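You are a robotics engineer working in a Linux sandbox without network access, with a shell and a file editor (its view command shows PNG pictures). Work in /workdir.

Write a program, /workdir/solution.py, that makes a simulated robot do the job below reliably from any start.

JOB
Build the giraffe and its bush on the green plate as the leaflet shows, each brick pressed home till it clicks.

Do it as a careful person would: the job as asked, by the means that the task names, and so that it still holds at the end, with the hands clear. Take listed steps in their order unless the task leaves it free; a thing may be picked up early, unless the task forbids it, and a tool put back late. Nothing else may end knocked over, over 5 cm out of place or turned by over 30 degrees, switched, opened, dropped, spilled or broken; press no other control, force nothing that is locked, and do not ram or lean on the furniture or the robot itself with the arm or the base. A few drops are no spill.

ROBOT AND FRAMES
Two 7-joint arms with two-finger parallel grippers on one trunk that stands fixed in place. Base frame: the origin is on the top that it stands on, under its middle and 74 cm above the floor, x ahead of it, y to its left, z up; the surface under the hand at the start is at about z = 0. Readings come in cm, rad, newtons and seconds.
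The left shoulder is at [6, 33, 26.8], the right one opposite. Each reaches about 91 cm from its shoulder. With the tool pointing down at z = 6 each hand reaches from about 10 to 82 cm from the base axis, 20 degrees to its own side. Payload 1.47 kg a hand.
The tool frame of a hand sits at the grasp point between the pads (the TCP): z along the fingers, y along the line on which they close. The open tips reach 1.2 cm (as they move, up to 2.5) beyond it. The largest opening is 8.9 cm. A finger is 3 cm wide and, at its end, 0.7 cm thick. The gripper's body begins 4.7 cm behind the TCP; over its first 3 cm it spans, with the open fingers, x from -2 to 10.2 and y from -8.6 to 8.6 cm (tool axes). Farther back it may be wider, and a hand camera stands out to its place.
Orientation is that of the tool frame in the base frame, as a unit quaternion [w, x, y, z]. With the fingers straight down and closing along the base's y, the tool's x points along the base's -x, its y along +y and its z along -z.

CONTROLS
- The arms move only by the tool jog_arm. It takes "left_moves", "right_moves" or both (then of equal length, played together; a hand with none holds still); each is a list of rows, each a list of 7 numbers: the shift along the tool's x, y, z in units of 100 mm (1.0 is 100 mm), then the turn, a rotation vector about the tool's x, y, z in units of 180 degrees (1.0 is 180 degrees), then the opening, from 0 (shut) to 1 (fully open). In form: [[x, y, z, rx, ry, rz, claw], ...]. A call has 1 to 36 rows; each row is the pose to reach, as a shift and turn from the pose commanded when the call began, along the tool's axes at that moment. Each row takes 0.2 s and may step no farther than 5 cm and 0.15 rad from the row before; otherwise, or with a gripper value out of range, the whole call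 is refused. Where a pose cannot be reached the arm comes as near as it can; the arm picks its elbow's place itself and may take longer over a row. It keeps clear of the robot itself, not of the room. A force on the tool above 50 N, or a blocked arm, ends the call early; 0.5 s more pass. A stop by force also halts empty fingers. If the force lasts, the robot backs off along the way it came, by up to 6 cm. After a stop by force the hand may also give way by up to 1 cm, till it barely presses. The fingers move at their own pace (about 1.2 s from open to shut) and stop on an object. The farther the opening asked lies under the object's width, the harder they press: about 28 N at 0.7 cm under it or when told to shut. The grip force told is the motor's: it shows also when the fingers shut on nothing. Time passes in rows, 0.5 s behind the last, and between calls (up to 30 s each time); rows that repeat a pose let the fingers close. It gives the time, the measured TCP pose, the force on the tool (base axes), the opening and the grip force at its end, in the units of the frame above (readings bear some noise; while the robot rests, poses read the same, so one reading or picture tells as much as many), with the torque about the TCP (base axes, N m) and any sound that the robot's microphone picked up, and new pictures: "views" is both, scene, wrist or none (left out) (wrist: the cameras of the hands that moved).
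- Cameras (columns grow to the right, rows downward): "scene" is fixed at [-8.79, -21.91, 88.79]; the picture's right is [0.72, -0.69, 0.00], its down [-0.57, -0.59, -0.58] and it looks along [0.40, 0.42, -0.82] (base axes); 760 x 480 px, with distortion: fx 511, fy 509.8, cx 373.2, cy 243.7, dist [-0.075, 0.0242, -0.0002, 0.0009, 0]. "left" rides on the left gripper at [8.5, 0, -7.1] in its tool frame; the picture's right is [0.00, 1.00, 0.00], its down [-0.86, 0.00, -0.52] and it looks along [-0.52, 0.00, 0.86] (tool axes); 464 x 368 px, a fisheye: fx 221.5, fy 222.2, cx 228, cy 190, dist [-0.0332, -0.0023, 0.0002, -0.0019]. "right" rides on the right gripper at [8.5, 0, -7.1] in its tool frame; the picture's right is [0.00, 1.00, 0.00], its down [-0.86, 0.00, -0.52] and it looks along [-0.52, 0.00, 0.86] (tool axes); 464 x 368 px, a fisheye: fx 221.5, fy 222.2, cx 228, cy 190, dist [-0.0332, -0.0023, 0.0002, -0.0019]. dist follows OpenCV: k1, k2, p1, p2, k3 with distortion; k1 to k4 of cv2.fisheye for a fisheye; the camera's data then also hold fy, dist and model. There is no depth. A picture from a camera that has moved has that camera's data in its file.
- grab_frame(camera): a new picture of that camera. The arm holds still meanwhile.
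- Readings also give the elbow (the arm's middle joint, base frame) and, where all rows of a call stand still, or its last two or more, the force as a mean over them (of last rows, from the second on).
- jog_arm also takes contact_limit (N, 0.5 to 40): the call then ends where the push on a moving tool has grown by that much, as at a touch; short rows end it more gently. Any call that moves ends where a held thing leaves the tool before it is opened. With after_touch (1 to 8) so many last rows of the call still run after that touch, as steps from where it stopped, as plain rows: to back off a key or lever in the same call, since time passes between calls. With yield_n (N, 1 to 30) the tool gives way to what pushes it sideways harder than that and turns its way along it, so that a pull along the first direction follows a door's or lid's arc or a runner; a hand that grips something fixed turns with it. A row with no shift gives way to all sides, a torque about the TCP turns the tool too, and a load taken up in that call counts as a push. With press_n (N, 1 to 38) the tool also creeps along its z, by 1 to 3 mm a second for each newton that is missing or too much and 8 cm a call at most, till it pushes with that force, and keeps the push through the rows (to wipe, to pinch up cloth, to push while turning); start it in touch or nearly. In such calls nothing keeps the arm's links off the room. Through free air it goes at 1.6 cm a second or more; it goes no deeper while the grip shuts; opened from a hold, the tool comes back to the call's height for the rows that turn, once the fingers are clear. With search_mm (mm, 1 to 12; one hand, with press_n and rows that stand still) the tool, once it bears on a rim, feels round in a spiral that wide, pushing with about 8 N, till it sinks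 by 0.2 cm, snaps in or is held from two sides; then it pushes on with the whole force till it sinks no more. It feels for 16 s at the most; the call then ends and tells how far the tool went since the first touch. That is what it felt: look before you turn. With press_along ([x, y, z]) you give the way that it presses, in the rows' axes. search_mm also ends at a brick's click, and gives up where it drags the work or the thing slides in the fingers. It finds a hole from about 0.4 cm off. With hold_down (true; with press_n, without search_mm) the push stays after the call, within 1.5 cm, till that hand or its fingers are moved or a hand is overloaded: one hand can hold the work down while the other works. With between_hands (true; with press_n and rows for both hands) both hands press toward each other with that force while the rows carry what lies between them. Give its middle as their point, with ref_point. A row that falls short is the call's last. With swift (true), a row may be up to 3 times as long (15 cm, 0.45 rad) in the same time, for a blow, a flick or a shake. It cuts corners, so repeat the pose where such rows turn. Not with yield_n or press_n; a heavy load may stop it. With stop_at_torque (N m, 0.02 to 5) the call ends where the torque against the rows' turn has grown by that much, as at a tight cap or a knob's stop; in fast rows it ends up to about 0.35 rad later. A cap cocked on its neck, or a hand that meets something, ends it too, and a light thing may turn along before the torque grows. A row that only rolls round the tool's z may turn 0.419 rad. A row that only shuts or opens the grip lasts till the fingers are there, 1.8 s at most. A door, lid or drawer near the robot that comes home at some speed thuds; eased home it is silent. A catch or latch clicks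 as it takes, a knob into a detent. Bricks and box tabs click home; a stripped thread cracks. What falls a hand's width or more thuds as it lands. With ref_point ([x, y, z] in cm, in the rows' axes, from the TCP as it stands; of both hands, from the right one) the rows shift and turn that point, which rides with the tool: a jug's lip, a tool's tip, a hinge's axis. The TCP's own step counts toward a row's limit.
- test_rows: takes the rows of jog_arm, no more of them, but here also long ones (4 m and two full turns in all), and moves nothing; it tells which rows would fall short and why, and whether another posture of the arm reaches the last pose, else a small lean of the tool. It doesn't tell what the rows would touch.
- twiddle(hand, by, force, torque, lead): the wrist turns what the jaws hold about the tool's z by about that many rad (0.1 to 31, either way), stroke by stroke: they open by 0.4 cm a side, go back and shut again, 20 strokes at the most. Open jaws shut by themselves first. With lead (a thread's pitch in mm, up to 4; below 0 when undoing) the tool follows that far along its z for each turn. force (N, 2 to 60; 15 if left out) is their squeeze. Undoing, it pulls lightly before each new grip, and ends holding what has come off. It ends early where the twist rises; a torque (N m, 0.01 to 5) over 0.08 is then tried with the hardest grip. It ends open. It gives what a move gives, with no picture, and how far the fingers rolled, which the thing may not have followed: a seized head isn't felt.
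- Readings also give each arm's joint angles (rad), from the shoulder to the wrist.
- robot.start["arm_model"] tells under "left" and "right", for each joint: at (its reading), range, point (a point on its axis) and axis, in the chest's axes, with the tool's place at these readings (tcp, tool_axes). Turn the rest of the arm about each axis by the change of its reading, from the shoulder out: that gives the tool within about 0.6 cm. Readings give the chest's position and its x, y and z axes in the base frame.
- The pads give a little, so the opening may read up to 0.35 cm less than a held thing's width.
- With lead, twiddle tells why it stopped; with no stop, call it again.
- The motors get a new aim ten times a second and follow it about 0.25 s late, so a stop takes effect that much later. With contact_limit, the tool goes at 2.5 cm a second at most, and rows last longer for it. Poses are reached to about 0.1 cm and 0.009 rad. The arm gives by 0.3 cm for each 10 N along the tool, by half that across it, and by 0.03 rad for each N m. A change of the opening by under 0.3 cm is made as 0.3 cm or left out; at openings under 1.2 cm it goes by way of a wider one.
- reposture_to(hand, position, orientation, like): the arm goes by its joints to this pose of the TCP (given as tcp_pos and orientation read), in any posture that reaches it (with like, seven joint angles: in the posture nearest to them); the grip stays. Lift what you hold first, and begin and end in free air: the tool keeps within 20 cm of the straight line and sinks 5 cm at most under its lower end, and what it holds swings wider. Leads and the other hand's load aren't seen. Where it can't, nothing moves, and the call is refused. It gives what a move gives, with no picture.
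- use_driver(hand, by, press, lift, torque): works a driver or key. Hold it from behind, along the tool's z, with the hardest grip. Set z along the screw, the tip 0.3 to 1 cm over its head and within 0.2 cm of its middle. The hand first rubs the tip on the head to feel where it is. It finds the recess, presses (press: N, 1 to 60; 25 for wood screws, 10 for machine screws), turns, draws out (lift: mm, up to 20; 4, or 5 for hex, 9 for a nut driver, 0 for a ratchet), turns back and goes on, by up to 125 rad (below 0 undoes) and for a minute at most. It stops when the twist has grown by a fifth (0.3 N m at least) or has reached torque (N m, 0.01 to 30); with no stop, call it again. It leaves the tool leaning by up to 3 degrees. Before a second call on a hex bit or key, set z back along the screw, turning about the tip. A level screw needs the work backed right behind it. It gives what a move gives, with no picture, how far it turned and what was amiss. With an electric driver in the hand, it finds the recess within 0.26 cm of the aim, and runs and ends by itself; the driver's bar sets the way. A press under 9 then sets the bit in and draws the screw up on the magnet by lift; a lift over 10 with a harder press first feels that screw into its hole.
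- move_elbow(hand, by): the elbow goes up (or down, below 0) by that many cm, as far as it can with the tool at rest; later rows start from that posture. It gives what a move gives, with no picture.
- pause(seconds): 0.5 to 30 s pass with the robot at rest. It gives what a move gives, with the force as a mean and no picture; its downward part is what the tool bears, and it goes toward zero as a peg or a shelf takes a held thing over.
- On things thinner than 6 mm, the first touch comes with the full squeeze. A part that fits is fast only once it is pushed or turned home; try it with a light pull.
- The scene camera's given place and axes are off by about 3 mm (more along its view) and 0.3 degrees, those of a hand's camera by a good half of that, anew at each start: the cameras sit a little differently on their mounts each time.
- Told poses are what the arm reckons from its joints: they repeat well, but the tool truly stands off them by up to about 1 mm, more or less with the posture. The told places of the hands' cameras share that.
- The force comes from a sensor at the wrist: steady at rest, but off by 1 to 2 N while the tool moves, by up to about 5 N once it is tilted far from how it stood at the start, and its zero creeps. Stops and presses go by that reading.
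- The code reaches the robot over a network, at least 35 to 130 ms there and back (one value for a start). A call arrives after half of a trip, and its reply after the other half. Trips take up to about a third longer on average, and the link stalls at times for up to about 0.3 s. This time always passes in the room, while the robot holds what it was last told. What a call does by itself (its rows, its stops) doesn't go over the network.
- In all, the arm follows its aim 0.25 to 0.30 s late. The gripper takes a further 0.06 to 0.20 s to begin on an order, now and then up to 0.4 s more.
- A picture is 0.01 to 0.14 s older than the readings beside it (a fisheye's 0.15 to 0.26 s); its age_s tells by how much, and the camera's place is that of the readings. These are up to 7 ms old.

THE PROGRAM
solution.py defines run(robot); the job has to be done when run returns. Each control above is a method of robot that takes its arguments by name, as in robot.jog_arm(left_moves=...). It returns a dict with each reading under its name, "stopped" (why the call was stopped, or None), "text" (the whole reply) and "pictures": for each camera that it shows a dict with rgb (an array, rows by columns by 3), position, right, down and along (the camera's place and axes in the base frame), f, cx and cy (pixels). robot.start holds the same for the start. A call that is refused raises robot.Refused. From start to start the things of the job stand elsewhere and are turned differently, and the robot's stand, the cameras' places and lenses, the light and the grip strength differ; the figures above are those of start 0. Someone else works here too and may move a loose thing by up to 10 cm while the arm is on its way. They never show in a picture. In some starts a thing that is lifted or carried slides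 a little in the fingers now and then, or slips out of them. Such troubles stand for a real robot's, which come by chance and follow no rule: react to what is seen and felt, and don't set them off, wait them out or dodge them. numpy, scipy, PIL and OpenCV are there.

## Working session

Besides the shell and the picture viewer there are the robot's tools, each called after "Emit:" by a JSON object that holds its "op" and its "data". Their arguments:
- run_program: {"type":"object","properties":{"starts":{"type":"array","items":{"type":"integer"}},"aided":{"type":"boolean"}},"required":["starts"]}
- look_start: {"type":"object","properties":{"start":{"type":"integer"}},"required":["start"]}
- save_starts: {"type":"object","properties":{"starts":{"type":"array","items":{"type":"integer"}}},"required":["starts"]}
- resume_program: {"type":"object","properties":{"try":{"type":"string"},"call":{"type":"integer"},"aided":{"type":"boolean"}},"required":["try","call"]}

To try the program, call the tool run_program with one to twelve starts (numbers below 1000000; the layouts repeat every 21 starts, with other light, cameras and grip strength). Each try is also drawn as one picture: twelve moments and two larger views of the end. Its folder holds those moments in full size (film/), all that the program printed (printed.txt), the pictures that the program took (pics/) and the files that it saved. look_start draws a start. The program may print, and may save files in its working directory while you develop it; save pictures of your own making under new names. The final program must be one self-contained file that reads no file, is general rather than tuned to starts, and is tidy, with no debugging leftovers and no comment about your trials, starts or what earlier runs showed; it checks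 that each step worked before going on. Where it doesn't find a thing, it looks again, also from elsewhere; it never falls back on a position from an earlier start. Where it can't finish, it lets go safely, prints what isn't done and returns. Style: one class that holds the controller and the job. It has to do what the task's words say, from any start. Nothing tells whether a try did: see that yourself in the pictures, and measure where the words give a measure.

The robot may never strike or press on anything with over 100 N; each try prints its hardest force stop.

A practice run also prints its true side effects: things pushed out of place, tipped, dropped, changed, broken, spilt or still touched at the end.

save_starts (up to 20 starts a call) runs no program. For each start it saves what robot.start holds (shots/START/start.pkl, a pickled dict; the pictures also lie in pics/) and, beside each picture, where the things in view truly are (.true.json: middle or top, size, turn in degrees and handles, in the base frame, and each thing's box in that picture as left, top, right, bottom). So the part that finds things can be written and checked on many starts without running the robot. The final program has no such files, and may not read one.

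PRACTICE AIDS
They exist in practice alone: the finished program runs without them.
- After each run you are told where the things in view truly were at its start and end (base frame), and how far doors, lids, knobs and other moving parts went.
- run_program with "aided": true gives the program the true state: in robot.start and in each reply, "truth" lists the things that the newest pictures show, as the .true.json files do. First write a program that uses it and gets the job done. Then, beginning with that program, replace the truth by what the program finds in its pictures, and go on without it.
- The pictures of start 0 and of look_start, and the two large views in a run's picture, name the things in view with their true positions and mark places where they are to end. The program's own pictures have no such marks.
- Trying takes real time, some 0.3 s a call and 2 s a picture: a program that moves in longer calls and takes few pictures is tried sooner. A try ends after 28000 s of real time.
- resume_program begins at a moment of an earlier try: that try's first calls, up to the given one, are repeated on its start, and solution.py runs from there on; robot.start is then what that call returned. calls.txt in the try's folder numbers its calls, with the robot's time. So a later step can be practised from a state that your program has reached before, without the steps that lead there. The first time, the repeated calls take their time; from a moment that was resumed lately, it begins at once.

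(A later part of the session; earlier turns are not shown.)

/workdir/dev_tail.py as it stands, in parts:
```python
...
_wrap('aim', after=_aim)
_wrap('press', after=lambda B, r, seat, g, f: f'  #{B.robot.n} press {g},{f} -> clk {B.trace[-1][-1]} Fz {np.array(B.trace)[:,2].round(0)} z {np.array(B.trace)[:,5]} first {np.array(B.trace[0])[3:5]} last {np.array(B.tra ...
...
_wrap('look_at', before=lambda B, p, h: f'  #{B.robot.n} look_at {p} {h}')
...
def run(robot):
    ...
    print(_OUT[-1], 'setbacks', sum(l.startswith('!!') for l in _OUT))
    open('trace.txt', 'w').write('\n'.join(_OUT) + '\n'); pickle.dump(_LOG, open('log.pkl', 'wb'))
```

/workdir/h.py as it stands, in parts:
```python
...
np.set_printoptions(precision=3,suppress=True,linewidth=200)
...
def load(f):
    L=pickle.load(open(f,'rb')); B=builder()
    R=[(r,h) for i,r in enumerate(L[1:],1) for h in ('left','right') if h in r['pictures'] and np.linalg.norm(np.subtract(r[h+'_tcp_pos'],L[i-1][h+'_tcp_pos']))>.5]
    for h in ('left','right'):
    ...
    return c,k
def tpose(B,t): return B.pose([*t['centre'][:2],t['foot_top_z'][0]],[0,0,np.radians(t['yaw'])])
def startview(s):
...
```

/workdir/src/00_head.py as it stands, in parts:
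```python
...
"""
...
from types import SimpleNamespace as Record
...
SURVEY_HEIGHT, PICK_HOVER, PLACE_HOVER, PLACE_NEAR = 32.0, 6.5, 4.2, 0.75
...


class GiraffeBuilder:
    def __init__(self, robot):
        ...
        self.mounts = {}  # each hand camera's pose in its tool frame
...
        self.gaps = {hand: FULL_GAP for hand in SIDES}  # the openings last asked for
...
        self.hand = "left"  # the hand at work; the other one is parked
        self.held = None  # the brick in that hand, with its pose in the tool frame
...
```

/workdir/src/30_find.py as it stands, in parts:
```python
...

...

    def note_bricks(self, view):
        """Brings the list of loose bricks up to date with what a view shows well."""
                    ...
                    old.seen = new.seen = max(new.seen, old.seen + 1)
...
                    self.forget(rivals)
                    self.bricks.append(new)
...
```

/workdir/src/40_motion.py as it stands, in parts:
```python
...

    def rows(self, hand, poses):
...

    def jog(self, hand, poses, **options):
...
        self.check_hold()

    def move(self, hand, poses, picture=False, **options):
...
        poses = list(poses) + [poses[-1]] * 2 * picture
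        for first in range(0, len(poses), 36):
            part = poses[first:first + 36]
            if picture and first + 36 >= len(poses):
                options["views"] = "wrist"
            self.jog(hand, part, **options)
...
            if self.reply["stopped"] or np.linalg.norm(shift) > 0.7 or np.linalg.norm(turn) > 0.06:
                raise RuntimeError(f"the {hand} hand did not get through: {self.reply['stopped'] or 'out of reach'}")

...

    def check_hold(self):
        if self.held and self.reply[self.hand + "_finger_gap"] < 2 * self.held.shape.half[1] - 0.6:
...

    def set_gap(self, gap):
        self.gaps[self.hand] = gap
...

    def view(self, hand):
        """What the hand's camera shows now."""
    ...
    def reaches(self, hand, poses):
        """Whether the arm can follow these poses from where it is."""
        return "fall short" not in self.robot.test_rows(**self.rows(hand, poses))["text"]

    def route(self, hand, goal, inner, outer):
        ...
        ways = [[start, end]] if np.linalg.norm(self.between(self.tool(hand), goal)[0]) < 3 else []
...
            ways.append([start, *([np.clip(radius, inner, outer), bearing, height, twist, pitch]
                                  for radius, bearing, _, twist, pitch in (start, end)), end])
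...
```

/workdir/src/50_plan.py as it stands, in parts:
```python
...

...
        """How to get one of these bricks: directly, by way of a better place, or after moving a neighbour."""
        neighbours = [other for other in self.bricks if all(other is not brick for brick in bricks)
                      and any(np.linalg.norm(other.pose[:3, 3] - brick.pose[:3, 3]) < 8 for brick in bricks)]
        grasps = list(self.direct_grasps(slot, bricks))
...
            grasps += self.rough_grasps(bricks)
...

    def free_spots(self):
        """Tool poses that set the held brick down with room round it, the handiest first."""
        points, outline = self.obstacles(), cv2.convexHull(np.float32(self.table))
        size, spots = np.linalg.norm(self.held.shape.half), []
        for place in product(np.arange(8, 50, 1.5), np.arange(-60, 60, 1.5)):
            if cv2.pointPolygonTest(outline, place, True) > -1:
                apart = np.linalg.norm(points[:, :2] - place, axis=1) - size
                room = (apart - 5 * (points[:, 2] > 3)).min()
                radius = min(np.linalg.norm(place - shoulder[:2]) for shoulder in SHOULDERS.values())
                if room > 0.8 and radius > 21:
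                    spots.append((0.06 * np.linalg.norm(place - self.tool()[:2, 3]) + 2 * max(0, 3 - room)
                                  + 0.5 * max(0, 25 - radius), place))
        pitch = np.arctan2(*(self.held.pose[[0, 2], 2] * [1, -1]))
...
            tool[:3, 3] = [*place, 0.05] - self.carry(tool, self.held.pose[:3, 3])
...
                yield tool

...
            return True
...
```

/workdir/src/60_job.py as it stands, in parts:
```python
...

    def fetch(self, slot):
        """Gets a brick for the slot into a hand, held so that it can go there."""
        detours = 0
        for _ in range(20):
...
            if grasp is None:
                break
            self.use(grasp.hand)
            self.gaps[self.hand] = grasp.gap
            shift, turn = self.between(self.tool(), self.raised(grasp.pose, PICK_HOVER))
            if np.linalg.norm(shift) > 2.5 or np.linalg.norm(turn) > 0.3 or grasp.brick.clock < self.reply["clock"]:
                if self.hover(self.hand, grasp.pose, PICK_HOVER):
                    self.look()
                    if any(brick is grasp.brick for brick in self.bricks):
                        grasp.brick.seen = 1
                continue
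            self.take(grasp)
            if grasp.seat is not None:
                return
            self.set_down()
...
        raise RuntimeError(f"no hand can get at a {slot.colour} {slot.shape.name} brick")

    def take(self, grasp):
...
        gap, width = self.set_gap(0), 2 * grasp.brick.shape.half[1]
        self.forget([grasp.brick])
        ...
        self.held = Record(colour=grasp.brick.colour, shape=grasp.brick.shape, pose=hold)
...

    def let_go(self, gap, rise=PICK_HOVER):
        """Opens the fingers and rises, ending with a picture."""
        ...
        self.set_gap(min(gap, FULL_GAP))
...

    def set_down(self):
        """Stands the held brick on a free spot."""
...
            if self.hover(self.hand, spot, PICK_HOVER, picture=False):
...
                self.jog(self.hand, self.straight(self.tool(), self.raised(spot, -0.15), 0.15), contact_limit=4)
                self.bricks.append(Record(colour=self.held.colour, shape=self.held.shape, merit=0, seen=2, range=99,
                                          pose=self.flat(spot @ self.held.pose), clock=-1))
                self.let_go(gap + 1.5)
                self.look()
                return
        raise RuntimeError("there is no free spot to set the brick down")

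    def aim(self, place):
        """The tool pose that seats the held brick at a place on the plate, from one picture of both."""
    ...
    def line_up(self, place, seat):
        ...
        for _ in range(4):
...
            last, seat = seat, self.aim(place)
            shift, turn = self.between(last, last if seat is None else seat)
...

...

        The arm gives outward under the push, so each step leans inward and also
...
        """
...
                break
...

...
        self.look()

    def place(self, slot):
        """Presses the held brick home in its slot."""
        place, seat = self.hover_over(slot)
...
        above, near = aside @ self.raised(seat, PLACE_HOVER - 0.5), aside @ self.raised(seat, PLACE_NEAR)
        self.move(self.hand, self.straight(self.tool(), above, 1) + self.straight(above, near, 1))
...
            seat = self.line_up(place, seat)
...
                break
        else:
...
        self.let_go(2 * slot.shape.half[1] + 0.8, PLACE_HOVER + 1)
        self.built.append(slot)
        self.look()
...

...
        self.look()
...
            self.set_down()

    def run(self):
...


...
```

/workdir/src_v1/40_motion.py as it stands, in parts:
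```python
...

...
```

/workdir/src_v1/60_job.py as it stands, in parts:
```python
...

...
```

```bash
cd /workdir && cp -r src src_v1 && cat > p1.py <<'E'
from ed import *
rep('''        self.gaps = {hand: FULL_GAP for hand in SIDES}  # the openings last asked for
''','''        self.aims = {hand: self.tool(hand) for hand in SIDES}  # the tool poses last asked for
        self.gaps = {hand: FULL_GAP for hand in SIDES}  # the openings last asked for
        self.clicks = 0  # how many were heard so far
''')
rep('''ARM_LEAN = 0.4
''','''ARM_LEAN = 0.4  # how far the arm gives outward for each cm that it gives upward
SUNK = 0.32  # a brick that stands lower than this over its seat has found the studs
FEEL_FORCE, NUDGE_FORCE, GRIP_FORCE, TAMP_FORCE = 5.0, 14.0, 21.0, 36.0
SEARCH = [(0, 0)] * 3 + [(0.07, 0), (-0.07, 0), (0, 0.07), (0, -0.07), (0, 0),
                         (0.09, 0.09), (-0.09, -0.09), (0.09, -0.09), (-0.09, 0.09)]
''')
meth('rows','''
    def rows(self, hand, poses):
        claw = min(1.0, self.gaps[hand] / FULL_GAP)
        return {hand + "_moves": [[*map(float, np.r_[shift / 10, turn / np.pi]), float(claw)]
                                  for shift, turn in (self.between(self.aims[hand], pose) for pose in poses)]}
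''')
meth('jog','''
    def jog(self, hand, poses, **options):
        """One call that moves through poses, in touch with something or not."""
        self.reply = self.robot.jog_arm(**self.rows(hand, poses), **options)
        self.aims[hand] = self.tool(hand) if self.reply["stopped"] else poses[-1]
        self.clicks += self.reply["text"].count("click")
        self.check_hold()
''')
meth('move','''
    def move(self, hand, poses, picture=False, **options):
        """Moves through free air and checks that the hand got there."""
        poses = list(poses) + [poses[-1]] * 2 * picture
        for first in range(0, len(poses), 36):
            part = poses[first:first + 36]
            if picture and first + 36 >= len(poses):
                options["views"] = "wrist"
            self.jog(hand, part, **options)
            shift, turn = self.between(part[-1], self.tool(hand))
            share = 0.25 if np.linalg.norm(shift) < 0.3 and np.linalg.norm(turn) < 0.02 else 1.0
            self.aims[hand] = part[-1] @ self.pose(share * shift, share * turn)
            if self.reply["stopped"] or np.linalg.norm(shift) > 0.7 or np.linalg.norm(turn) > 0.06:
                raise RuntimeError(f"the {hand} hand did not get through: {self.reply['stopped'] or 'out of reach'}")

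    def go(self, goal, step=2.0, **options):
        """Moves the working hand straight to goal."""
        self.move(self.hand, self.straight(self.aims[self.hand], goal, step), **options)
''')
meth('set_gap','''
    def set_gap(self, gap):
        self.gaps[self.hand] = gap
        self.jog(self.hand, [self.aims[self.hand]] * 2)
        return self.reply[self.hand + "_finger_gap"]
''')
rep('''self.robot.test_rows(**{hand + "_moves": self.rows(hand, poses)})["text"]''','''self.robot.test_rows(**self.rows(hand, poses))["text"]''')
rep('''        for height in np.r_[np.arange(max(start[2], end[2]), 33, 3.5), 37.0]:
''','''        lowest = max(start[2], end[2])
        if np.linalg.norm(self.tool(hand)[:2, 3] - goal[:2, 3]) > 8:
            lowest = max(lowest, max(place[2, 3] + shape.top for shape, place in self.model()) + 4.5)
        for height in np.r_[np.arange(lowest, 33, 3.5), 37.0]:
''')
rep('''                if all(new.range < old.range + 6 for old in rivals):
''','''                if all(self.outdoes(view, new, old) for old in rivals):
''')
rep('''    def note_bricks(self, view):''','''    def outdoes(self, view, new, old):
        """Whether a new sighting is to be believed rather than an older one at its place."""
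        close = new.range < 21 and self.in_sight(view, old.shape, old.pose) > 0.85
        return new.range < old.range + 6 and (new.shape is old.shape or close or new.merit > old.merit)

    def note_bricks(self, view):''')
meth('plan_grasp','''
    def plan_grasp(self, slot, bricks, detours):
        """How to get one of these bricks: directly, by way of a better place, or after moving a neighbour."""
        neighbours = [other for other in self.bricks if all(other is not brick for brick in bricks)
                      and any(np.linalg.norm(other.pose[:3, 3] - brick.pose[:3, 3]) < 8 for brick in bricks)]
        grasps = list(self.direct_grasps(slot, bricks))
        if all(grasp.cost > 16 + 10 * detours for grasp in grasps):
            grasps += self.rough_grasps(bricks)
        return min(grasps or self.rough_grasps(neighbours), default=None,
                   key=lambda grasp: grasp.cost + 10 * detours * (grasp.seat is None))
''')
meth('free_spots','''
    def free_spots(self):
        """Tool poses that set the held brick down with room round it, the handiest first."""
        points, outline = self.obstacles(), cv2.convexHull(np.float32(self.table))
        size, spots = np.linalg.norm(self.held.shape.half), []
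        for place in product(np.arange(8, 50, 1.5), np.arange(-60, 60, 1.5)):
            if cv2.pointPolygonTest(outline, place, True) > -1:
                apart = np.linalg.norm(points[:, :2] - place, axis=1) - size
                room = (apart - 5 * (points[:, 2] > 3)).min()
                radius = min(np.linalg.norm(place - shoulder[:2]) for shoulder in SHOULDERS.values())
                if room > 0.8 and radius > 21:
                    spots.append((0.06 * np.linalg.norm(place - self.tool()[:2, 3]) + 2 * max(0, 3 - room)
                                  + 0.5 * max(0, 25 - radius), place))
        pitch = np.arctan2(*(self.held.pose[[0, 2], 2] * [1, -1]))
        boxes = self.hand_boxes(self.reply[self.hand + "_finger_gap"] + 1.5)
        for (_, place), twist in product(sorted(spots)[:40], (0, 0.8, -0.8, 1.6, -1.6)):
            tool = self.attitude(self.stance(self.hand, self.pose([*place, 0]))[1] + twist, pitch)
            tool[:3, 3] = [*place, 0.05] - self.carry(tool, self.held.pose[:3, 3])
            if self.strain(self.hand, tool) < 6 and self.clearance([tool], boxes, points) > 0.25:
                yield tool

    def is_handy(self, spot):
        """Whether the held brick, set down from there, could go straight into the next slot of its kind."""
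        brick = Record(shape=self.held.shape, pose=self.flat(spot @ self.held.pose))
        slot = next((slot for slot in self.slots[len(self.built):] if slot.shape is brick.shape), None)
        if slot is not self.slots[len(self.built)]:
            return True
        return any(grasp.cost - self.effort(grasp.hand, grasp.pose) < 10 for grasp in self.direct_grasps(slot, [brick]))
''')
meth('fetch','''
    def fetch(self, slot):
        """Gets a brick for the slot into a hand, held so that it can go there."""
        detours = 0
        for _ in range(20):
            grasp = self.plan_grasp(slot, self.find_bricks(slot), detours)
            if grasp is None:
                break
            self.use(grasp.hand)
            self.gaps[self.hand] = grasp.gap
            shift, turn = self.between(self.tool(), self.raised(grasp.pose, PICK_HOVER))
            if np.linalg.norm(shift) > 2.5 or np.linalg.norm(turn) > 0.3 or grasp.brick.clock < self.reply["clock"]:
                if self.hover(self.hand, grasp.pose, PICK_HOVER):
                    self.look()
                    if any(brick is grasp.brick for brick in self.bricks):
                        grasp.brick.seen = 1
                continue
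            self.take(grasp)
            if grasp.seat is not None:
                return
            self.set_down()
            detours += 1
        raise RuntimeError(f"no hand can get at a {slot.colour} {slot.shape.name} brick")
''')
rep('''        above = self.raised(grasp.pose, 2.4)
        self.move(self.hand, self.straight(self.tool(), above) + [above])
        self.move(self.hand, self.straight(self.tool(), grasp.pose, 0.5), contact_limit=8)
''','''        self.go(self.raised(grasp.pose, 2.4), 1.5)
        self.go(grasp.pose, 0.5, contact_limit=8)
''')
rep('''        self.move(self.hand, self.straight(self.tool(), self.raised(self.tool(), PICK_HOVER)))

''','''        self.go(self.raised(self.tool(), PICK_HOVER))

''')
rep('''        self.move(self.hand, self.straight(self.tool(), self.raised(self.tool(), rise), 1.5), picture=True)''','''        self.go(self.raised(self.tool(), rise), 1.5, picture=True)''')
meth('set_down','''
    def set_down(self):
        """Stands the held brick on a free spot."""
        gap, spots = self.reply[self.hand + "_finger_gap"], list(islice(self.free_spots(), 40))
        for spot in chain(islice(filter(self.is_handy, spots), 6), spots[:6]):
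            if self.hover(self.hand, spot, PICK_HOVER, picture=False):
                self.go(self.raised(spot, 1.0))
                self.jog(self.hand, self.straight(self.tool(), self.raised(spot, -0.15), 0.15), contact_limit=4)
                self.bricks.append(Record(colour=self.held.colour, shape=self.held.shape, merit=0, seen=2, range=99,
                                          pose=self.flat(spot @ self.held.pose), clock=-1))
                self.let_go(gap + 1.5)
                self.look()
                return
        raise RuntimeError("there is no free spot to set the brick down")
''')
rep('from itertools import product','from itertools import chain, islice, product')
rep('''            self.move(self.hand, self.straight(self.tool(), self.raised(seat, PLACE_NEAR), 0.5), picture=True)
''','''            self.go(self.raised(seat, PLACE_NEAR), 0.5, picture=True)
''')
meth('press','''
    def press(self, seat, gentle, firm):
        """Presses toward a seat till it clicks, or up to a force: gentle on top of the studs, firm once it has sunk.

        The arm gives outward under the push, so each step leans inward and also
        yields to the sideways force that is left. Gives how high the tool stayed.
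        """
        hand, clicks, rest = self.hand, self.clicks, np.array(self.reply[self.hand + "_force"])
        inward = np.r_[(SHOULDERS[hand] - seat[:3, 3])[:2] / self.stance(hand, seat)[0], 0]
        self.jog(hand, [self.raised(seat, height) for height in (0.7, 0.55, 0.4, 0.25, 0.1)])
        self.trace = []
        for _ in range(14):
            force, off = self.reply[hand + "_force"] - rest, (self.tool() - seat)[:3, 3]
            most = gentle if off[2] > SUNK else firm
            self.trace.append((*force, *off, self.clicks - clicks))
            if self.clicks > clicks or force[2] > most or off[2] < -0.6:
                break
            depth = 0.25 if force[2] < most - 6 else 0.12
            step = np.r_[0.012 * force[:2] - 0.6 * off[:2], -depth] + ARM_LEAN * depth * inward * (force[2] > 1)
            self.jog(hand, self.straight(self.aims[hand], self.pose(step) @ self.aims[hand], 0.14))
        self.jog(hand, self.straight(self.aims[hand], self.tool(), 0.5))
        return off[2]

    def tamp(self, slot):
        """Presses on the newest brick with the finger tips, over each place where it is borne."""
        heading, shape = np.arctan2(self.tool()[0, 1], -self.tool()[1, 1]), slot.shape
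        spots = [[-3.2, 0], [3.2, 0]] if shape.name == "2x6" else [shape.studs[:, :2].mean(0)]
        if shape.name == "2x3":
            spots = [self.within(slot.place, self.support(slot))[:2]]
        gap = self.set_gap(0)
        for spot in spots:
            top = self.carry(self.plate @ slot.place, [*spot, shape.top + STUD_HEIGHT + self.tip(gap)])
            seat = self.pose(top) @ self.attitude(heading)
            self.go(self.raised(seat, 1.5), 1.0)
            self.press(seat, TAMP_FORCE, TAMP_FORCE)
            self.go(self.raised(seat, 1.5))
        self.let_go(4.0, 3.0)
        self.look()
''')
meth('place','''
    def place(self, slot):
        """Presses the held brick home in its slot."""
        place, seat = self.hover_over(slot)
        aside, clicks = self.aside(slot), self.clicks
        above, near = aside @ self.raised(seat, PLACE_HOVER - 0.5), aside @ self.raised(seat, PLACE_NEAR)
        self.move(self.hand, self.straight(self.tool(), above, 1) + self.straight(above, near, 1))
        for attempt, offset in enumerate(SEARCH):
            seat = self.line_up(place, seat)
            height = self.press(seat @ self.pose([*offset, 0]), FEEL_FORCE if attempt < 2 else NUDGE_FORCE, GRIP_FORCE)
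            if self.clicks > clicks or height < SUNK - 0.08:
                break
        else:
            raise RuntimeError("the brick does not find the studs")
        self.let_go(2 * slot.shape.half[1] + 0.8, PLACE_HOVER + 1)
        self.built.append(slot)
        self.look()
        if self.clicks == clicks or slot.shape.name == "2x6":
            self.tamp(slot)
        if self.clicks == clicks:
            raise LookupError(f"the {slot.colour} {slot.shape.name} brick does not click home")
''')
meth('run','''
    def recover(self):
        """After a setback: rises, puts down what the hand still holds and looks again."""
        self.go(self.raised(self.tool(), max(0.0, min(PICK_HOVER, SURVEY_HEIGHT - self.tool()[2, 3]))), picture=True)
        self.look()
        if self.held:
            self.set_down()

    def run(self):
        setbacks = 0
        while len(self.built) < len(self.slots) and setbacks < 12:
            try:
                if setbacks:
                    self.recover()
                if self.leaflet is None or self.plate is None:
                    self.survey()
                for slot in self.slots[len(self.built):]:
                    self.fetch(slot)
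                    self.place(slot)
            except (RuntimeError, self.robot.Refused) as setback:
                print("Setback:", setback)
                setbacks += 1
        self.park()
''')
E
python p1.py && python - <<'E'
s=open('/workdir/h.py').read()
s=s.replace("def builder(): return GiraffeBuilder(Record(start=None))","_S0=pickle.load(open('shots/0/start.pkl','rb'))\ndef builder(): return GiraffeBuilder(Record(start=_S0))")
open('/workdir/h.py','w').write(s)
s=open('/workdir/dev_tail.py').read()
import re
i=s.index("_wrap('press'"); j=s.index("\n",i)
s=s[:i]+"""_wrap('press', after=lambda B, r, seat, g, f: f'  #{B.robot.n} press {g},{f} -> clk {B.trace[-1][-1]} Fz {np.array(B.trace)[:,2].round(0)} z {np.array(B.trace)[:,5]} first {np.array(B.trace[0])[3:5]} last {np.array(B.trace[-1])[3:5]} lat {np.hypot(*np.array(B.trace)[:,:2].T).max():.1f}')
_wrap('tamp', before=lambda B, *a: f'  #{B.robot.n} tamp')
_wrap('recover', before=lambda B, *a: f'  #{B.robot.n} RECOVER')"""+s[j:]
s=s.replace("""    open('trace.txt', 'w')""","""    open('trace.txt', 'w')""")
open('/workdir/dev_tail.py','w').write(s)
E
sh mk.sh; tail -5 src/60_job.py
```

```text
1211 final.py
        self.park()


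def run(robot):
    GiraffeBuilder(robot).run()
```

```bash
cd /workdir && cat t7.py | head -30; python -c "
import json
d=json.load(open('shots/5/pics/000_scene.true.json')); print(d.keys()); print({k:v for k,v in d.items() if k!='things'})"
```

```text
from h import *
from t5 import report
ims=[]
for s in (5,8,19,20):
    B,V=load(f'runs/008_start{s}/log.pkl'); t0=time.time(); S=[v for v in V if v.tool[2,3]>20]
    B.leaflet=B.find_leaflet(S); print(s,time.time()-t0,B.leaflet[:3,3],np.degrees(B.yaw(B.leaflet)),B.carry(B.leaflet,[LEAFLET_DEPTH/2,0,0]))
    F=[B.find_model(v) for v in V]; print([None if f is None else (round(float(f.score),2),*f.pose[:3,3].round(2).tolist()) for f in F],time.time()-t0)
    P=B.carry(B.leaflet,np.vstack([B.line(a,b,step=1)[:,:3] for a,b in (((0,-21,0),(0,21,0)),((0,-21,0),(14.4,-21,26.5)),((0,21,0),(14.4,21,26.5)))]))
    ims+=[overlay(B,S[i],P,size=380,box=(228,190,460)) for i in (2,5)]
sheet(ims,4)
dict_keys(['time_s', 'things'])
{'time_s': 0.0}
```

Emit:
{"op": "run_program", "data": {"starts": [5,12], "aided": true}}

```text
start 5: the program ran to its end; ended at 3521 s after 2188 calls; force stops 0; side effects: none; picture: runs/015_start5/film.png
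truly, at the start (base frame, cm): green base plate middle [25.5, 16.5, 0.5], turned -23.0 degrees; brown two-by-two brick middle [16.6, 48.5, 1.2], turned -51.0 degrees; brown two-by-two brick middle [21.3, 57.4, 1.2], turned -71.0 degrees; light green round brick middle [23.6, 31.8, 1.2], turned 176.0 degrees; yellow two-by-two brick middle [35.1, 31.8, 1.2], turned -160.0 degrees; yellow two-by-two brick middle [41.3, 48.8, 1.2], turned 137.0 degrees; yellow two-by-six brick middle [26.2, -15.0, 1.2], turned -48.0 degrees; yellow two-by-two sloped brick middle [38.7, 42.6, 1.2], turned 55.0 degrees; orange two-by-two brick middle [31.6, 49.6, 1.2], turned -173.0 degrees; yellow two-by-two brick middle [22.1, 51.1, 1.2], turned -97.0 degrees; yellow two-by-two sloped brick middle [24.0, 37.3, 1.2], turned 6.0 degrees; orange two-by-two brick middle [29.5, 41.9, 1.2], turned -87.0 degrees; yellow two-by-two brick middle [28.9, 56.0, 1.2], turned 164.0 degrees; orange two-by-two brick middle [18.4, 42.1, 1.2], turned 68.0 degrees; yellow two-by-three brick middle [22.6, -2.9, 1.2], turned -63.0 degrees; yellow two-by-three sloped brick middle [28.7, 3.3, 1.2], turned 89.0 degrees
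truly, at the end (base frame, cm): green base plate middle [17.5, 21.1, 0.5], turned -23.0 degrees; brown two-by-two brick middle [16.6, 48.5, 1.2], turned -51.0 degrees; brown two-by-two brick middle [21.3, 57.4, 1.2], turned -71.0 degrees; light green round brick middle [29.1, 16.5, 1.2], turned 148.0 degrees; yellow two-by-two brick middle [35.1, 31.8, 1.2], turned -160.0 degrees; yellow two-by-two brick middle [41.3, 48.8, 1.2], turned 137.0 degrees; yellow two-by-six brick middle [26.2, -15.0, 1.2], turned -48.0 degrees; yellow two-by-two sloped brick middle [38.7, 42.6, 1.2], turned 55.0 degrees; orange two-by-two brick middle [31.6, 49.6, 1.2], turned -173.0 degrees; yellow two-by-two brick middle [22.1, 51.1, 1.2], turned -97.0 degrees; yellow two-by-two sloped brick middle [24.0, 37.3, 1.2], turned 6.0 degrees; orange two-by-two brick middle [29.5, 41.9, 1.2], turned -87.0 degrees; yellow two-by-two brick middle [28.9, 56.0, 1.2], turned 164.0 degrees; orange two-by-two brick middle [18.4, 42.1, 1.2], turned 68.0 degrees; yellow two-by-three brick middle [22.6, -2.9, 1.2], turned -63.0 degrees; yellow two-by-three sloped brick middle [28.7, 3.3, 1.2], turned 89.0 degrees
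Setback: the brick cannot go to its place as it is held
Setback: no hand can get at a lime 2x2 round brick
Setback: no hand can get at a lime 2x2 round brick
Setback: no hand can get at a lime 2x2 round brick
Setback: no hand can get at a lime 2x2 round brick
Setback: no hand can get at a lime 2x2 round brick
Setback: no hand can get at a lime 2x2 round brick
Setback: no hand can get at a lime 2x2 round brick
Setback: no hand can get at a lime 2x2 round brick
Setback: no hand can get at a lime 2x2 round brick
Setback: no hand can get at a lime 2x2 round brick
Setback: no hand can get at a lime 2x2 round brick
END built 0 calls 2188 t 3520.7 cpu 392 setbacks 12

start 12: the program ran to its end; ended at 450 s after 318 calls; force stops 0; side effects: none; picture: runs/015_start12/film.png
truly, at the start (base frame, cm): green base plate middle [25.1, 14.1, 0.5], turned 114.0 degrees; brown two-by-two brick middle [9.2, 50.1, 1.2], turned -23.0 degrees; brown two-by-two brick middle [24.7, 41.5, 1.2], turned -178.0 degrees; light green round brick middle [22.6, 33.2, 1.2], turned -39.0 degrees; yellow two-by-two brick middle [35.9, 35.1, 1.2], turned 157.0 degrees; yellow two-by-two brick middle [34.4, 49.9, 1.2], turned -132.0 degrees; yellow two-by-six brick middle [21.1, -15.0, 1.2], turned -39.0 degrees; yellow two-by-two sloped brick middle [29.7, 31.3, 1.2], turned -105.0 degrees; orange two-by-two brick middle [33.6, 42.1, 1.2], turned -104.0 degrees; yellow two-by-two brick middle [16.9, 50.9, 1.2], turned -76.0 degrees; yellow two-by-two sloped brick middle [18.1, 39.7, 1.2], turned -149.0 degrees; orange two-by-two brick middle [14.6, 57.2, 1.2], turned -121.0 degrees; yellow two-by-two brick middle [23.4, 56.4, 1.2], turned 168.0 degrees; orange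 two-by-two brick middle [15.4, 32.6, 1.2], turned -126.0 degrees; yellow two-by-three brick middle [11.5, 4.6, 1.2], turned 138.0 degrees; yellow two-by-three sloped brick middle [26.4, 1.3, 1.2], turned -15.0 degrees
truly, at the end (base frame, cm): green base plate middle [25.7, 14.4, 0.5], turned 115.0 degrees; brown two-by-two brick middle [28.5, 12.1, 1.8], turned -155.0 degrees; brown two-by-two brick middle [25.8, 18.0, 1.8], turned 115.0 degrees; light green round brick middle [22.8, 13.1, 1.8], turned -66.0 degrees; yellow two-by-two brick middle [28.5, 12.1, 3.7], turned 115.0 degrees; yellow two-by-two brick middle [25.8, 18.0, 3.7], turned 115.0 degrees; yellow two-by-six brick middle [27.2, 15.0, 5.7], turned -65.0 degrees; yellow two-by-two sloped brick middle [25.9, 17.8, 8.0], turned 116.0 degrees; orange two-by-two brick middle [33.6, 42.1, 1.2], turned -104.0 degrees; yellow two-by-two brick middle [16.9, 50.9, 1.2], turned -76.0 degrees; yellow two-by-two sloped brick middle [18.1, 39.7, 1.2], turned -149.0 degrees; orange two-by-two brick middle [14.6, 57.2, 1.2], turned -121.0 degrees; yellow two-by-two brick middle [23.4, 56.4, 1.2], turned 168.0 degrees; orange two-by-two brick middle [15.4, 32.6, 1.2], turned -126.0 degrees; yellow two-by-three brick middle [11.5, 4.6, 1.2], turned 138.0 degrees; yellow two-by-three sloped brick middle [26.4, 1.3, 1.2], turned -15.0 degrees
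Setback: the brick does not come to stand over its place
Setback: the brick has slipped out of the fingers
END built 7 calls 318 t 449.5 cpu 28 setbacks 3
```

```bash
cd /workdir; cut -c1-220 runs/015_start5/trace.txt | sed -n 1,40p
```

```text
#10 survey plate [25.46 16.52] -23 leaflet [46.5 20. ] ['b1x1 round', 'b1x1 round', 'b2x2', 'b2x2', 'l2x2 round', 'o2x2', 'o2x2', 'o2x2', 'y2x2', 'y2x2', 'y2x2', 'y2x2 slope', 'y2x2 slope', 'y2x2?', 'y2x3', 'y2x3 slope',
#10 t33.2 cpu6 STEP 0 lime 2x2 round
  #10 plan left 2x2 round [23.74 31.76] m1.87 rg48 r18 psi0 p-15 gap4.7 cost23.8 ROUGH
  #17 plan left 2x2 round [23.64 31.88] m2.02 rg17 r18 psi0 p-15 gap4.7 cost18.5 ROUGH
  #21 set_down
  #28 plan left 2x2 round [30.41 25.52] m2.02 rg17 r26 psi-1 p0 gap4.7 cost0.4 r27 psi24 p0
  aim: no model
  #35 look_at [25.51 16.43  0.  ] (32.0,)
!! #41 hover_over: RuntimeError('the brick cannot go to its place as it is held')
  #41 RECOVER
  #42 set_down
  #48 t92.2 stopped in row 8 (left hand): the force on the tool changed by as much as was asked; the commanded pose now li [] [29.07 16.45  3.05] F [0.0, -0.3, 0.2] gap 3.17
#50 t95.8 cpu11 STEP 0 lime 2x2 round
  #50 plan left 2x2 round [29.1  16.44] m2.05 rg18 r28 psi0 p0 gap4.7 cost16.0 ROUGH
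  #54 set_down
  #60 plan left 2x2 round [29.05 16.45] m2.05 rg18 r28 psi0 p0 gap4.7 cost16.0 ROUGH
  #64 set_down
  #68 t125.6 stopped in row 8 (left hand): the force on the tool changed by as much as was asked; the commanded pose now li [] [29.   16.47  3.05] F [0.2, -0.3, 0.4] gap 3.17
  #70 plan left 2x2 round [28.99 16.48] m2.08 rg18 r28 psi0 p0 gap4.7 cost16.0 ROUGH
  #74 set_down
  #80 plan left 2x2 round [29.16 16.46] m2.06 rg18 r28 psi0 p0 gap4.7 cost16.0 ROUGH
  #84 set_down
  #90 plan left 2x2 round [29.02 16.48] m2.07 rg18 r28 psi0 p0 gap4.7 cost16.0 ROUGH
  #94 set_down
  #98 t175.5 stopped in row 8 (left hand): the force on the tool changed by as much as was asked; the commanded pose now li [] [28.97 16.5   3.1 ] F [-0.1, -0.2, 0.4] gap 3.17
  #100 plan left 2x2 round [29.   16.48] m2.08 rg18 r28 psi0 p0 gap4.7 cost16.0 ROUGH
  #104 set_down
  #108 t192.4 stopped in row 8 (left hand): the force on the tool changed by as much as was asked; the commanded pose now li [] [28.93 16.51  3.09] F [0.1, -0.1, 0.3] gap 3.17
  #110 plan left 2x2 round [28.95 16.48] m2.01 rg18 r28 psi0 p0 gap4.7 cost16.0 ROUGH
  #114 set_down
  #118 t209.2 stopped in row 8 (left hand): the force on the tool changed by as much as was asked; the commanded pose now li [] [29.03 16.55  3.13] F [0.1, -0.5, 0.5] gap 3.17
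  #120 plan left 2x2 round [29.03 16.53] m2.09 rg18 r28 psi0 p0 gap4.7 cost16.0 ROUGH
  #124 set_down
  #128 t226.0 stopped in row 8 (left hand): the force on the tool changed by as much as was asked; the commanded pose now li [] [29.01 16.54  3.06] F [0.2, -0.5, 0.4] gap 3.17
  #130 plan left 2x2 round [28.99 16.52] m2.07 rg18 r28 psi0 p0 gap4.7 cost16.0 ROUGH
  #134 set_down
  #140 plan left 2x2 round [29.01 16.41] m2.07 rg18 r28 psi0 p0 gap4.7 cost16.0 ROUGH
  #144 set_down
  #150 plan left 2x2 round [29.04 16.49] m2.04 rg18 r28 psi0 p0 gap4.7 cost16.0 ROUGH
  #154 set_down
```

```bash
cd /workdir && cut -c1-250 runs/015_start12/trace.txt | grep -v " plan "
```

```text
#10 survey plate [25.05 14.33] -66 leaflet [43.  15.5] ['b1x1 round', 'b1x1 round', 'b2x2', 'b2x2', 'l2x2 round', 'o2x2', 'o2x2', 'o2x2', 'y2x2', 'y2x2', 'y2x2', 'y2x2', 'y2x2 slope', 'y2x2 slope', 'y2x3 slope', 'y2x3 slope', 'y2x6']
#10 t31.8 cpu6 STEP 0 lime 2x2 round
  #22 set_down
  #26 t60.1 stopped in row 8 (left hand): the force on the tool changed by as much as was asked; the commanded pose now li [] [32.48 23.84  3.11] F [0.0, -0.5, 0.3] gap 3.17
  #37 aim [ 0.01 -0.14  4.22] [-0.06 -0.1   1.55] held [ 0.05 -0.    3.06] (0.61, 0.67)
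  #39 aim [-0.09  0.06  0.68] [-0.06  1.36  0.1 ] held [0.06 0.   3.06] (0.61, 0.64)
  #40 aim [ 0.03 -0.04  0.69] [-0.06  0.12  0.41] held [ 0.06 -0.    3.06] (0.62, 0.65)
  #46 press 5.0,21.0 -> clk 1 Fz [ 5.  9. 10. 14. 22.] z [ 0.31  0.17 -0.01 -0.01 -0.06] first [-0.01 -0.02] last [ 0.02 -0.03] lat 2.4
#48 t91.2 cpu9 STEP 1 brown 2x2
  #62 aim [-0.03  0.04  4.23] [ 0.03 -0.19  0.02] held [ 0.04 -0.    3.14] (0.62, 0.78)
  #64 aim [0.02 0.03 0.7 ] [ 0.03 -0.2   0.01] held [ 0.05 -0.    3.14] (0.6, 0.76)
  #69 press 5.0,21.0 -> clk 1 Fz [ 6. 10.  9. 13.] z [ 0.3   0.25  0.03 -0.01] first [ 0.05 -0.03] last [ 0.06 -0.03] lat 2.1
#71 t122.4 cpu11 STEP 2 brown 2x2
  #82 set_down
  #98 aim [-0.05 -0.05  4.18] [-0.12 -0.18 -0.02] held [-0.05 -0.    3.09] (0.59, 0.66)
  #100 aim [-0.03  0.05  0.75] [ 0.   -0.01  0.06] held [-0.01 -0.    3.09] (0.56, 0.68)
  #102 press 5.0,21.0 -> clk 0 Fz [9.] z [0.42] first [ 0.15 -0.1 ] last [ 0.15 -0.1 ] lat 2.3
  #103 aim [-0.34 -0.09  0.8 ] [ 0.    0.09 -0.67] held [ 0.1  -0.    2.93] (0.53, 0.51)
  #104 aim [-0.32 -0.08  0.78] [ 0.    0.09 -0.62] held [0.1  0.   2.93] (0.63, 0.52)
  #105 aim [-0.32 -0.08  0.76] [ 0.    0.09 -0.59] held [0.1  0.   2.93] (0.61, 0.53)
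  #106 aim [-0.3  -0.08  0.75] [ 0.    0.09 -0.59] held [0.1  0.   2.93] (0.59, 0.52)
!! #106 line_up: RuntimeError('the brick does not come to stand over its place')
  #106 RECOVER
  #107 set_down
  #115 t184.0 stopped in row 8 (left hand): the force on the tool changed by as much as was asked; the commanded pose now li [] [33.41 21.05  3.1 ] F [0.7, -0.4, 0.3] gap 3.17
#117 t187.5 cpu15 STEP 2 brown 2x2
  #127 aim [ 0.1  -0.14  4.16] [0.13 0.19 0.15] held [-0.05 -0.01  3.1 ] (0.61, 0.68)
  #129 aim [-0.    0.08  0.7 ] [0.13 0.16 0.26] held [-0.02 -0.01  3.09] (0.57, 0.69)
  #131 press 5.0,21.0 -> clk 0 Fz [9.] z [0.38] first [ 0.08 -0.  ] last [ 0.08 -0.  ] lat 2.5
  #132 aim [-0.13 -0.06  0.9 ] [-0.35  0.02 -0.28] held [ 0.14 -0.01  2.88] (0.62, 0.66)
  #133 aim [-0.03  0.05  0.79] [-0.35  0.01 -0.3 ] held [ 0.14 -0.01  2.89] (0.65, 0.7)
  #135 press 5.0,21.0 -> clk 0 Fz [13.] z [0.58] first [ 0.14 -0.06] last [ 0.14 -0.06] lat 3.9
  #136 aim [ 0.16 -0.04  0.77] [-0.02 -0.33  0.3 ] held [ 0.13 -0.01  2.89] (0.64, 0.68)
  #137 aim [0.03 0.06 0.74] [-0.07  0.24 -0.12] held [ 0.13 -0.01  2.89] (0.64, 0.66)
  #141 press 14.0,21.0 -> clk 0 Fz [13. 13. 15.] z [0.57 0.57 0.57] first [ 0.14 -0.15] last [ 0.14 -0.15] lat 3.3
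  #142 aim [ 0.2  -0.02  0.71] [-0.12 -0.29 -0.19] held [ 0.12 -0.01  2.89] (0.58, 0.66)
  #143 aim [ 0.02 -0.03  0.75] [-0.06  0.21 -0.16] held [ 0.12 -0.01  2.9 ] (0.62, 0.71)
  #148 press 14.0,21.0 -> clk 1 Fz [ 8.  8.  8. 10.] z [0.37 0.33 0.31 0.17] first [ 0.08 -0.09] last [ 0.04 -0.04] lat 3.0
#150 t231.0 cpu18 STEP 3 yellow 2x2
  #163 aim [0.09 0.02 4.16] [0.09 0.32 0.06] held [-0.02 -0.    3.11] (0.74, 0.66)
  #165 aim [-0.05  0.07  0.76] [ 0.09 -0.66  0.13] held [ 0.09 -0.    3.03] (0.66, 0.68)
  #166 aim [-0.05 -0.03  0.75] [ 0.08 -0.26  0.16] held [ 0.1  -0.01  3.02] (0.74, 0.66)
  #168 press 5.0,21.0 -> clk 0 Fz [8.] z [0.37] first [ 0.02 -0.05] last [ 0.02 -0.05] lat 2.3
  #169 aim [-0.02 -0.    0.42] [ 0.08 -0.26 -0.02] held [ 0.09 -0.    3.02] (0.73, 0.61)
  #175 press 5.0,21.0 -> clk 1 Fz [ 1.  6. 10. 11. 16.] z [ 0.1   0.09 -0.02 -0.18 -0.19] first [ 0.01 -0.03] last [-0.    0.01] lat 1.4
#177 t268.7 cpu20 STEP 4 yellow 2x2
  #189 aim [-0.03 -0.04  4.18] [-0.19  0.11 -0.22] held [-0.08 -0.    3.08] (0.73, 0.6)
  #191 aim [0.03 0.01 0.71] [-0.19  0.07 -0.3 ] held [-0.06 -0.01  3.07] (0.73, 0.66)
  #196 press 5.0,21.0 -> clk 1 Fz [ 6. 10.  8. 13.] z [ 0.27  0.21 -0.01 -0.02] first [ 0.01 -0.01] last [0.01 0.01] lat 2.2
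#198 t295.2 cpu21 STEP 5 yellow 2x6
  #211 t310.6 stopped in row 6 (left hand): the held thing left the tool; the commanded pose is now the measured one [] [26.99 -1.47 11.72] F [0.2, -0.7, 0.0] gap 0.0
!! #211 move: RuntimeError('the brick has slipped out of the fingers')
  #211 RECOVER
#212 t312.5 cpu22 STEP 5 yellow 2x6
  #212 look_at [24.9  -7.68  0.  ] (30,)
  #231 aim [0.22 0.11 4.14] [ 0.28  0.22 -0.06] held [0.   0.   3.12] (0.7, 0.69)
  #233 aim [-0.02  0.07  0.77] [-0.13 -0.24 -0.07] held [ 0.01 -0.    3.11] (0.72, 0.69)
  #235 press 5.0,21.0 -> clk 0 Fz [8.] z [0.34] first [ 0.02 -0.08] last [ 0.02 -0.08] lat 2.5
  #236 aim [-0.01 -0.01  0.49] [-0.13 -0.25 -0.09] held [ 0.  -0.   3.1] (0.73, 0.58)
  #245 press 5.0,21.0 -> clk 0 Fz [ 2.  6. 12. 16. 18. 17. 18. 22.] z [ 0.12  0.12  0.1   0.07 -0.01 -0.16 -0.16 -0.18] first [ 0.04 -0.01] last [-0.02 -0.01] lat 2.0
  #247 tamp
  #260 press 36.0,36.0 -> clk 0 Fz [-0.  3.  8. 13. 19. 21. 28. 32. 35. 38.] z [0.08 0.02 0.01 0.01 0.   0.   0.   0.   0.   0.  ] first [-0.03  0.02] last [ 0.02 -0.03] lat 2.5
  #267 press 36.0,36.0 -> clk 1 Fz [-0.  4.  8. 13.] z [0.07 0.05 0.04 0.  ] first [-0.03  0.02] last [ 0.07 -0.06] lat 1.5
#270 t384.8 cpu25 STEP 6 yellow 2x2 slope
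  #289 aim [ 0.22 -0.01  4.02] [-0.06 -1.17 -0.14] held [-0.09 -0.    3.25] (0.58, 0.67)
  #291 aim [0.43 0.03 0.35] [-0.05 -2.54  0.01] held [-0.3   0.    3.66] (0.6, 0.65)
  #292 aim [-0.25  0.03  1.04] [-0.12  1.35 -0.07] held [-0.09 -0.    3.32] (0.63, 0.7)
  #293 aim [0.03 0.01 0.75] [-0.13  0.27 -0.03] held [-0.09  0.    3.32] (0.62, 0.69)
  #299 press 5.0,21.0 -> clk 0 Fz [ 3. 10. 12. 19. 22.] z [0.25 0.25 0.24 0.24 0.24] first [0.01 0.  ] last [ 0.02 -0.01] lat 3.0
  #301 tamp
  #315 press 36.0,36.0 -> clk 0 Fz [ 6. 10. 14. 18. 22. 27. 30. 32. 34. 35. 37.] z [0.38 0.37 0.34 0.35 0.34 0.32 0.3  0.31 0.29 0.29 0.27] first [ 0.09 -0.12] last [ 0.08 -0.18] lat 6.5
!! #318 place: LookupError('the yellow 2x2 slope brick does not click home')
Traceback (most recent call last):
  File "solution.py", line 1271, in run
    try: B.run()
         ~~~~~^^
  File "solution.py", line 1203, in run
    self.place(slot)
    ~~~~~~~~~~^^^^^^
  File "solution.py", line 1243, in g
    try: r = f(self, *a, **k)
             ~^^^^^^^^^^^^^^^
  File "solution.py", line 1184, in place
    raise LookupError(f"the {slot.colour} {slot.shape.name} brick does not click home")
LookupError: the yellow 2x2 slope brick does not click home

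END built 7 calls 318 t 449.5 cpu 28
```

```bash
cd /workdir && python - <<'E'
from h import *
L=getlog('runs/015_start12')
B=builder()
for r in L:
    S=r['state']
    if S['held'] and r.get('truth') and r['pictures']:
        tool=B.told_tool(r,S['hand'])
        T=r['truth']['things'] if isinstance(r['truth'],dict) else r['truth']
        t=min(T,key=lambda t:np.linalg.norm(np.subtract(t['centre'],B.carry(tool,[0,0,2]))))
        pl=[t for t in T if 'plate' in t['name']]
        print(r['n'],t['name'][:28].ljust(28),B.within(tool,t['centre']).round(2),t['foot_top_z'],round(tool[2,3]-t['foot_top_z'][0],2),t['tilt'],'belief',S['held'][2][:3,3].round(2), pl and (pl[0]['centre'],pl[0]['foot_top_z'],pl[0]['tilt'],pl[0]['yaw']))
E
```

```text
37 light green round brick      [ 0.19 -0.04  1.92] [4.9, 7.2] 3.02 0 belief [0.05 0.   3.06] ([25.1, 14.1, 0.5], [0.0, 1.1], 0, 114.0)
39 light green round brick      [0.19 0.03 1.91] [1.3, 3.7] 3.11 0 belief [ 0.05 -0.    3.06] ([25.1, 14.1, 0.5], [0.0, 1.1], 0, 114.0)
40 light green round brick      [ 0.16 -0.01  1.92] [1.3, 3.7] 3.12 1 belief [0.06 0.   3.06] ([25.1, 14.1, 0.5], [0.0, 1.1], 0, 114.0)
62 brown two-by-two brick       [0.11 0.03 2.02] [4.8, 7.2] 3.22 0 belief [0.01 0.   3.14] ([25.2, 14.0, 0.5], [0.0, 1.1], 0, 113.0)
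64 brown two-by-two brick       [0.13 0.   1.98] [1.3, 3.7] 3.18 0 belief [ 0.04 -0.    3.14] ([25.2, 14.0, 0.5], [0.0, 1.1], 0, 113.0)
98 brown two-by-two brick       [ 0.09 -0.01  1.92] [4.8, 7.2] 3.12 0 belief [-0.02  0.    3.09] ([25.3, 13.9, 0.5], [0.0, 1.1], 0, 113.0)
100 brown two-by-two brick       [0.05 0.01 1.88] [1.4, 3.8] 3.08 0 belief [-0.05 -0.    3.09] ([25.3, 13.9, 0.5], [0.0, 1.1], 0, 113.0)
103 brown two-by-two brick       [0.03 0.04 1.93] [1.3, 3.7] 3.13 0 belief [-0.01 -0.    3.09] ([25.3, 13.9, 0.8], [0.0, 1.5], 2, 113.0)
104 brown two-by-two brick       [-0.02  0.02  1.9 ] [1.3, 3.6] 3.1 0 belief [ 0.1  -0.    2.93] ([25.3, 14.2, 0.7], [0.0, 1.5], 2, 113.0)
105 brown two-by-two brick       [-0.01  0.01  1.88] [1.3, 3.6] 3.08 0 belief [0.1  0.   2.93] ([25.3, 14.5, 0.7], [0.0, 1.5], 2, 114.0)
106 brown two-by-two brick       [ 0.06 -0.01  1.97] [1.3, 3.6] 3.07 0 belief [0.1  0.   2.93] ([25.2, 14.8, 0.7], [0.0, 1.4], 2, 114.0)
107 brown two-by-two brick       [ 0.05 -0.02  1.94] [7.9, 10.2] 3.04 0 belief [0.1  0.   2.93] ([25.2, 14.8, 0.5], [0.0, 1.1], 0, 114.0)
127 brown two-by-two brick       [0.07 0.05 1.9 ] [4.8, 7.2] 3.1 0 belief [0.01 0.   3.1 ] ([25.2, 14.8, 0.5], [0.0, 1.1], 0, 114.0)
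129 brown two-by-two brick       [0.06 0.02 1.95] [1.4, 3.7] 3.05 0 belief [-0.05 -0.01  3.1 ] ([25.2, 14.8, 0.5], [0.0, 1.1], 0, 114.0)
132 brown two-by-two brick       [0.   0.01 1.94] [1.4, 3.7] 3.04 0 belief [-0.02 -0.01  3.09] ([25.3, 14.7, 0.5], [0.0, 1.1], 0, 114.0)
133 brown two-by-two brick       [ 0.05 -0.01  1.93] [1.2, 3.6] 3.13 0 belief [ 0.14 -0.01  2.88] ([25.3, 14.7, 0.5], [0.0, 1.1], 0, 114.0)
136 brown two-by-two brick       [-0.    0.01  1.91] [1.2, 3.6] 3.11 0 belief [ 0.14 -0.01  2.89] ([25.4, 14.7, 0.5], [0.0, 1.1], 0, 114.0)
137 brown two-by-two brick       [0.04 0.07 1.89] [1.2, 3.6] 3.09 0 belief [ 0.13 -0.01  2.89] ([25.4, 14.7, 0.5], [0.0, 1.1], 0, 114.0)
142 brown two-by-two brick       [0.08 0.04 1.95] [1.3, 3.6] 3.05 0 belief [ 0.13 -0.01  2.89] ([25.5, 14.5, 0.5], [0.0, 1.1], 0, 114.0)
143 brown two-by-two brick       [ 0.05 -0.03  1.9 ] [1.2, 3.6] 3.1 0 belief [ 0.12 -0.01  2.89] ([25.5, 14.5, 0.5], [0.0, 1.1], 0, 114.0)
163 yellow two-by-two brick      [0.11 0.02 1.89] [6.7, 9.0] 3.09 0 belief [0.02 0.   3.11] ([25.5, 14.5, 0.5], [0.0, 1.1], 0, 114.0)
165 yellow two-by-two brick      [0.02 0.02 1.95] [3.2, 5.6] 3.15 0 belief [-0.02 -0.    3.11] ([25.5, 14.5, 0.5], [0.0, 1.1], 0, 114.0)
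166 yellow two-by-two brick      [ 0.11 -0.03  1.93] [3.2, 5.6] 3.13 1 belief [ 0.09 -0.    3.03] ([25.5, 14.5, 0.5], [0.0, 1.1], 0, 114.0)
169 yellow two-by-two brick      [0.04 0.02 1.97] [3.1, 5.5] 3.17 1 belief [ 0.1  -0.01  3.02] ([25.5, 14.5, 0.8], [0.3, 1.4], 0, 114.0)
189 yellow two-by-two brick      [0.03 0.04 1.89] [6.7, 9.1] 3.09 0 belief [-0.04  0.    3.08] ([25.5, 14.5, 0.5], [0.0, 1.1], 0, 114.0)
191 yellow two-by-two brick      [-0.02  0.03  1.88] [3.3, 5.7] 3.08 0 belief [-0.08 -0.    3.08] ([25.5, 14.5, 0.5], [0.0, 1.1], 0, 114.0)
231 yellow two-by-six brick      [0.03 0.01 1.93] [8.6, 10.9] 3.13 0 belief [0.02 0.   3.13] ([25.6, 14.5, 0.5], [0.0, 1.1], 0, 115.0)
233 yellow two-by-six brick      [-0.01  0.02  1.97] [5.2, 7.6] 3.17 0 belief [0.   0.   3.12] ([25.6, 14.5, 0.5], [0.0, 1.1], 0, 115.0)
236 yellow two-by-six brick      [ 0.05 -0.05  1.92] [5.2, 7.6] 3.12 0 belief [ 0.01 -0.    3.11] ([25.6, 14.4, 0.9], [0.4, 1.5], 0, 115.0)
289 yellow two-by-two sloped bri [0.07 0.05 1.95] [10.5, 12.9] 3.15 0 belief [0.02 0.   3.1 ] ([25.6, 14.4, 0.5], [0.0, 1.1], 0, 115.0)
291 yellow two-by-two sloped bri [ 0.05 -0.02  1.88] [7.3, 9.7] 3.08 1 belief [-0.09 -0.    3.25] ([25.6, 14.4, 0.5], [0.0, 1.1], 0, 115.0)
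292 yellow two-by-two sloped bri [0.05 0.02 1.91] [7.5, 10.1] 3.21 4 belief [-0.3   0.    3.66] ([25.6, 14.4, 0.5], [0.0, 1.1], 0, 115.0)
293 yellow two-by-two sloped bri [0.08 0.02 1.94] [7.3, 9.8] 3.14 3 belief [-0.09 -0.    3.32] ([25.6, 14.4, 0.5], [0.0, 1.1], 0, 115.0)
```

```bash
cd /workdir && cat > t8.py <<'E'
from h import *
L=getlog('runs/015_start12')
ims=[]
for n in (100,132,165,233,289,291):
    r=at(L,n); B=restore(r); v=pview(B,r); hold=B.held.pose.copy(); hold[2,3]=3.12
    sh=B.held.shape
    frame,turn=B.pose(hold[:3,3]),B.pose(-hold[:3,3])@hold
    out=[]
    for z in (-.3,-.15,0,.15,.3,.5):
        f=B.fit(v,v.tool@frame@B.pose([-.6*z,0,z]),lambda p:B.visible_edges(v,p,[(sh,turn)],[],v.clear),[.2,.03,.005,2e-3,4e-3,2e-3],(5,3,2,1.5,1.5))
        out.append((round(f.score,2),round(B.within(v.tool,f.pose[:3,3])[0],2)))
        if z==0: e=B.visible_edges(v,f.pose,[(sh,turn)],[],v.clear); ims.append(overlay(B,v,B.carry(f.pose,e[:,:3]),size=500,pad=14))
    print(n,sh.name,np.array(out).T)
sheet(ims,3)
E
python t8.py
```

```text
100 2x2 [[ 0.56  0.63  0.53  0.4   0.36  0.33]
 [ 0.18  0.07 -0.03 -0.13 -0.23 -0.37]]
132 2x2 [[ 0.65  0.66  0.54  0.39  0.34  0.32]
 [ 0.19  0.08 -0.04 -0.18 -0.22 -0.36]]
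165 2x2 [[ 0.59  0.67  0.65  0.52  0.49  0.44]
 [ 0.22  0.12  0.01 -0.09 -0.19 -0.33]]
233 2x6 [[ 0.4   0.57  0.72  0.52  0.32  0.2 ]
 [ 0.13  0.07  0.01 -0.04 -0.1  -0.17]]
289 2x2 slope [[ 0.55  0.55  0.57  0.53  0.46  0.39]
 [ 0.19  0.08 -0.03 -0.13 -0.24 -0.46]]
291 2x2 slope [[ 0.54  0.63  0.63  0.59  0.5   0.38]
 [ 0.23  0.13  0.02 -0.09 -0.19 -0.38]]
```

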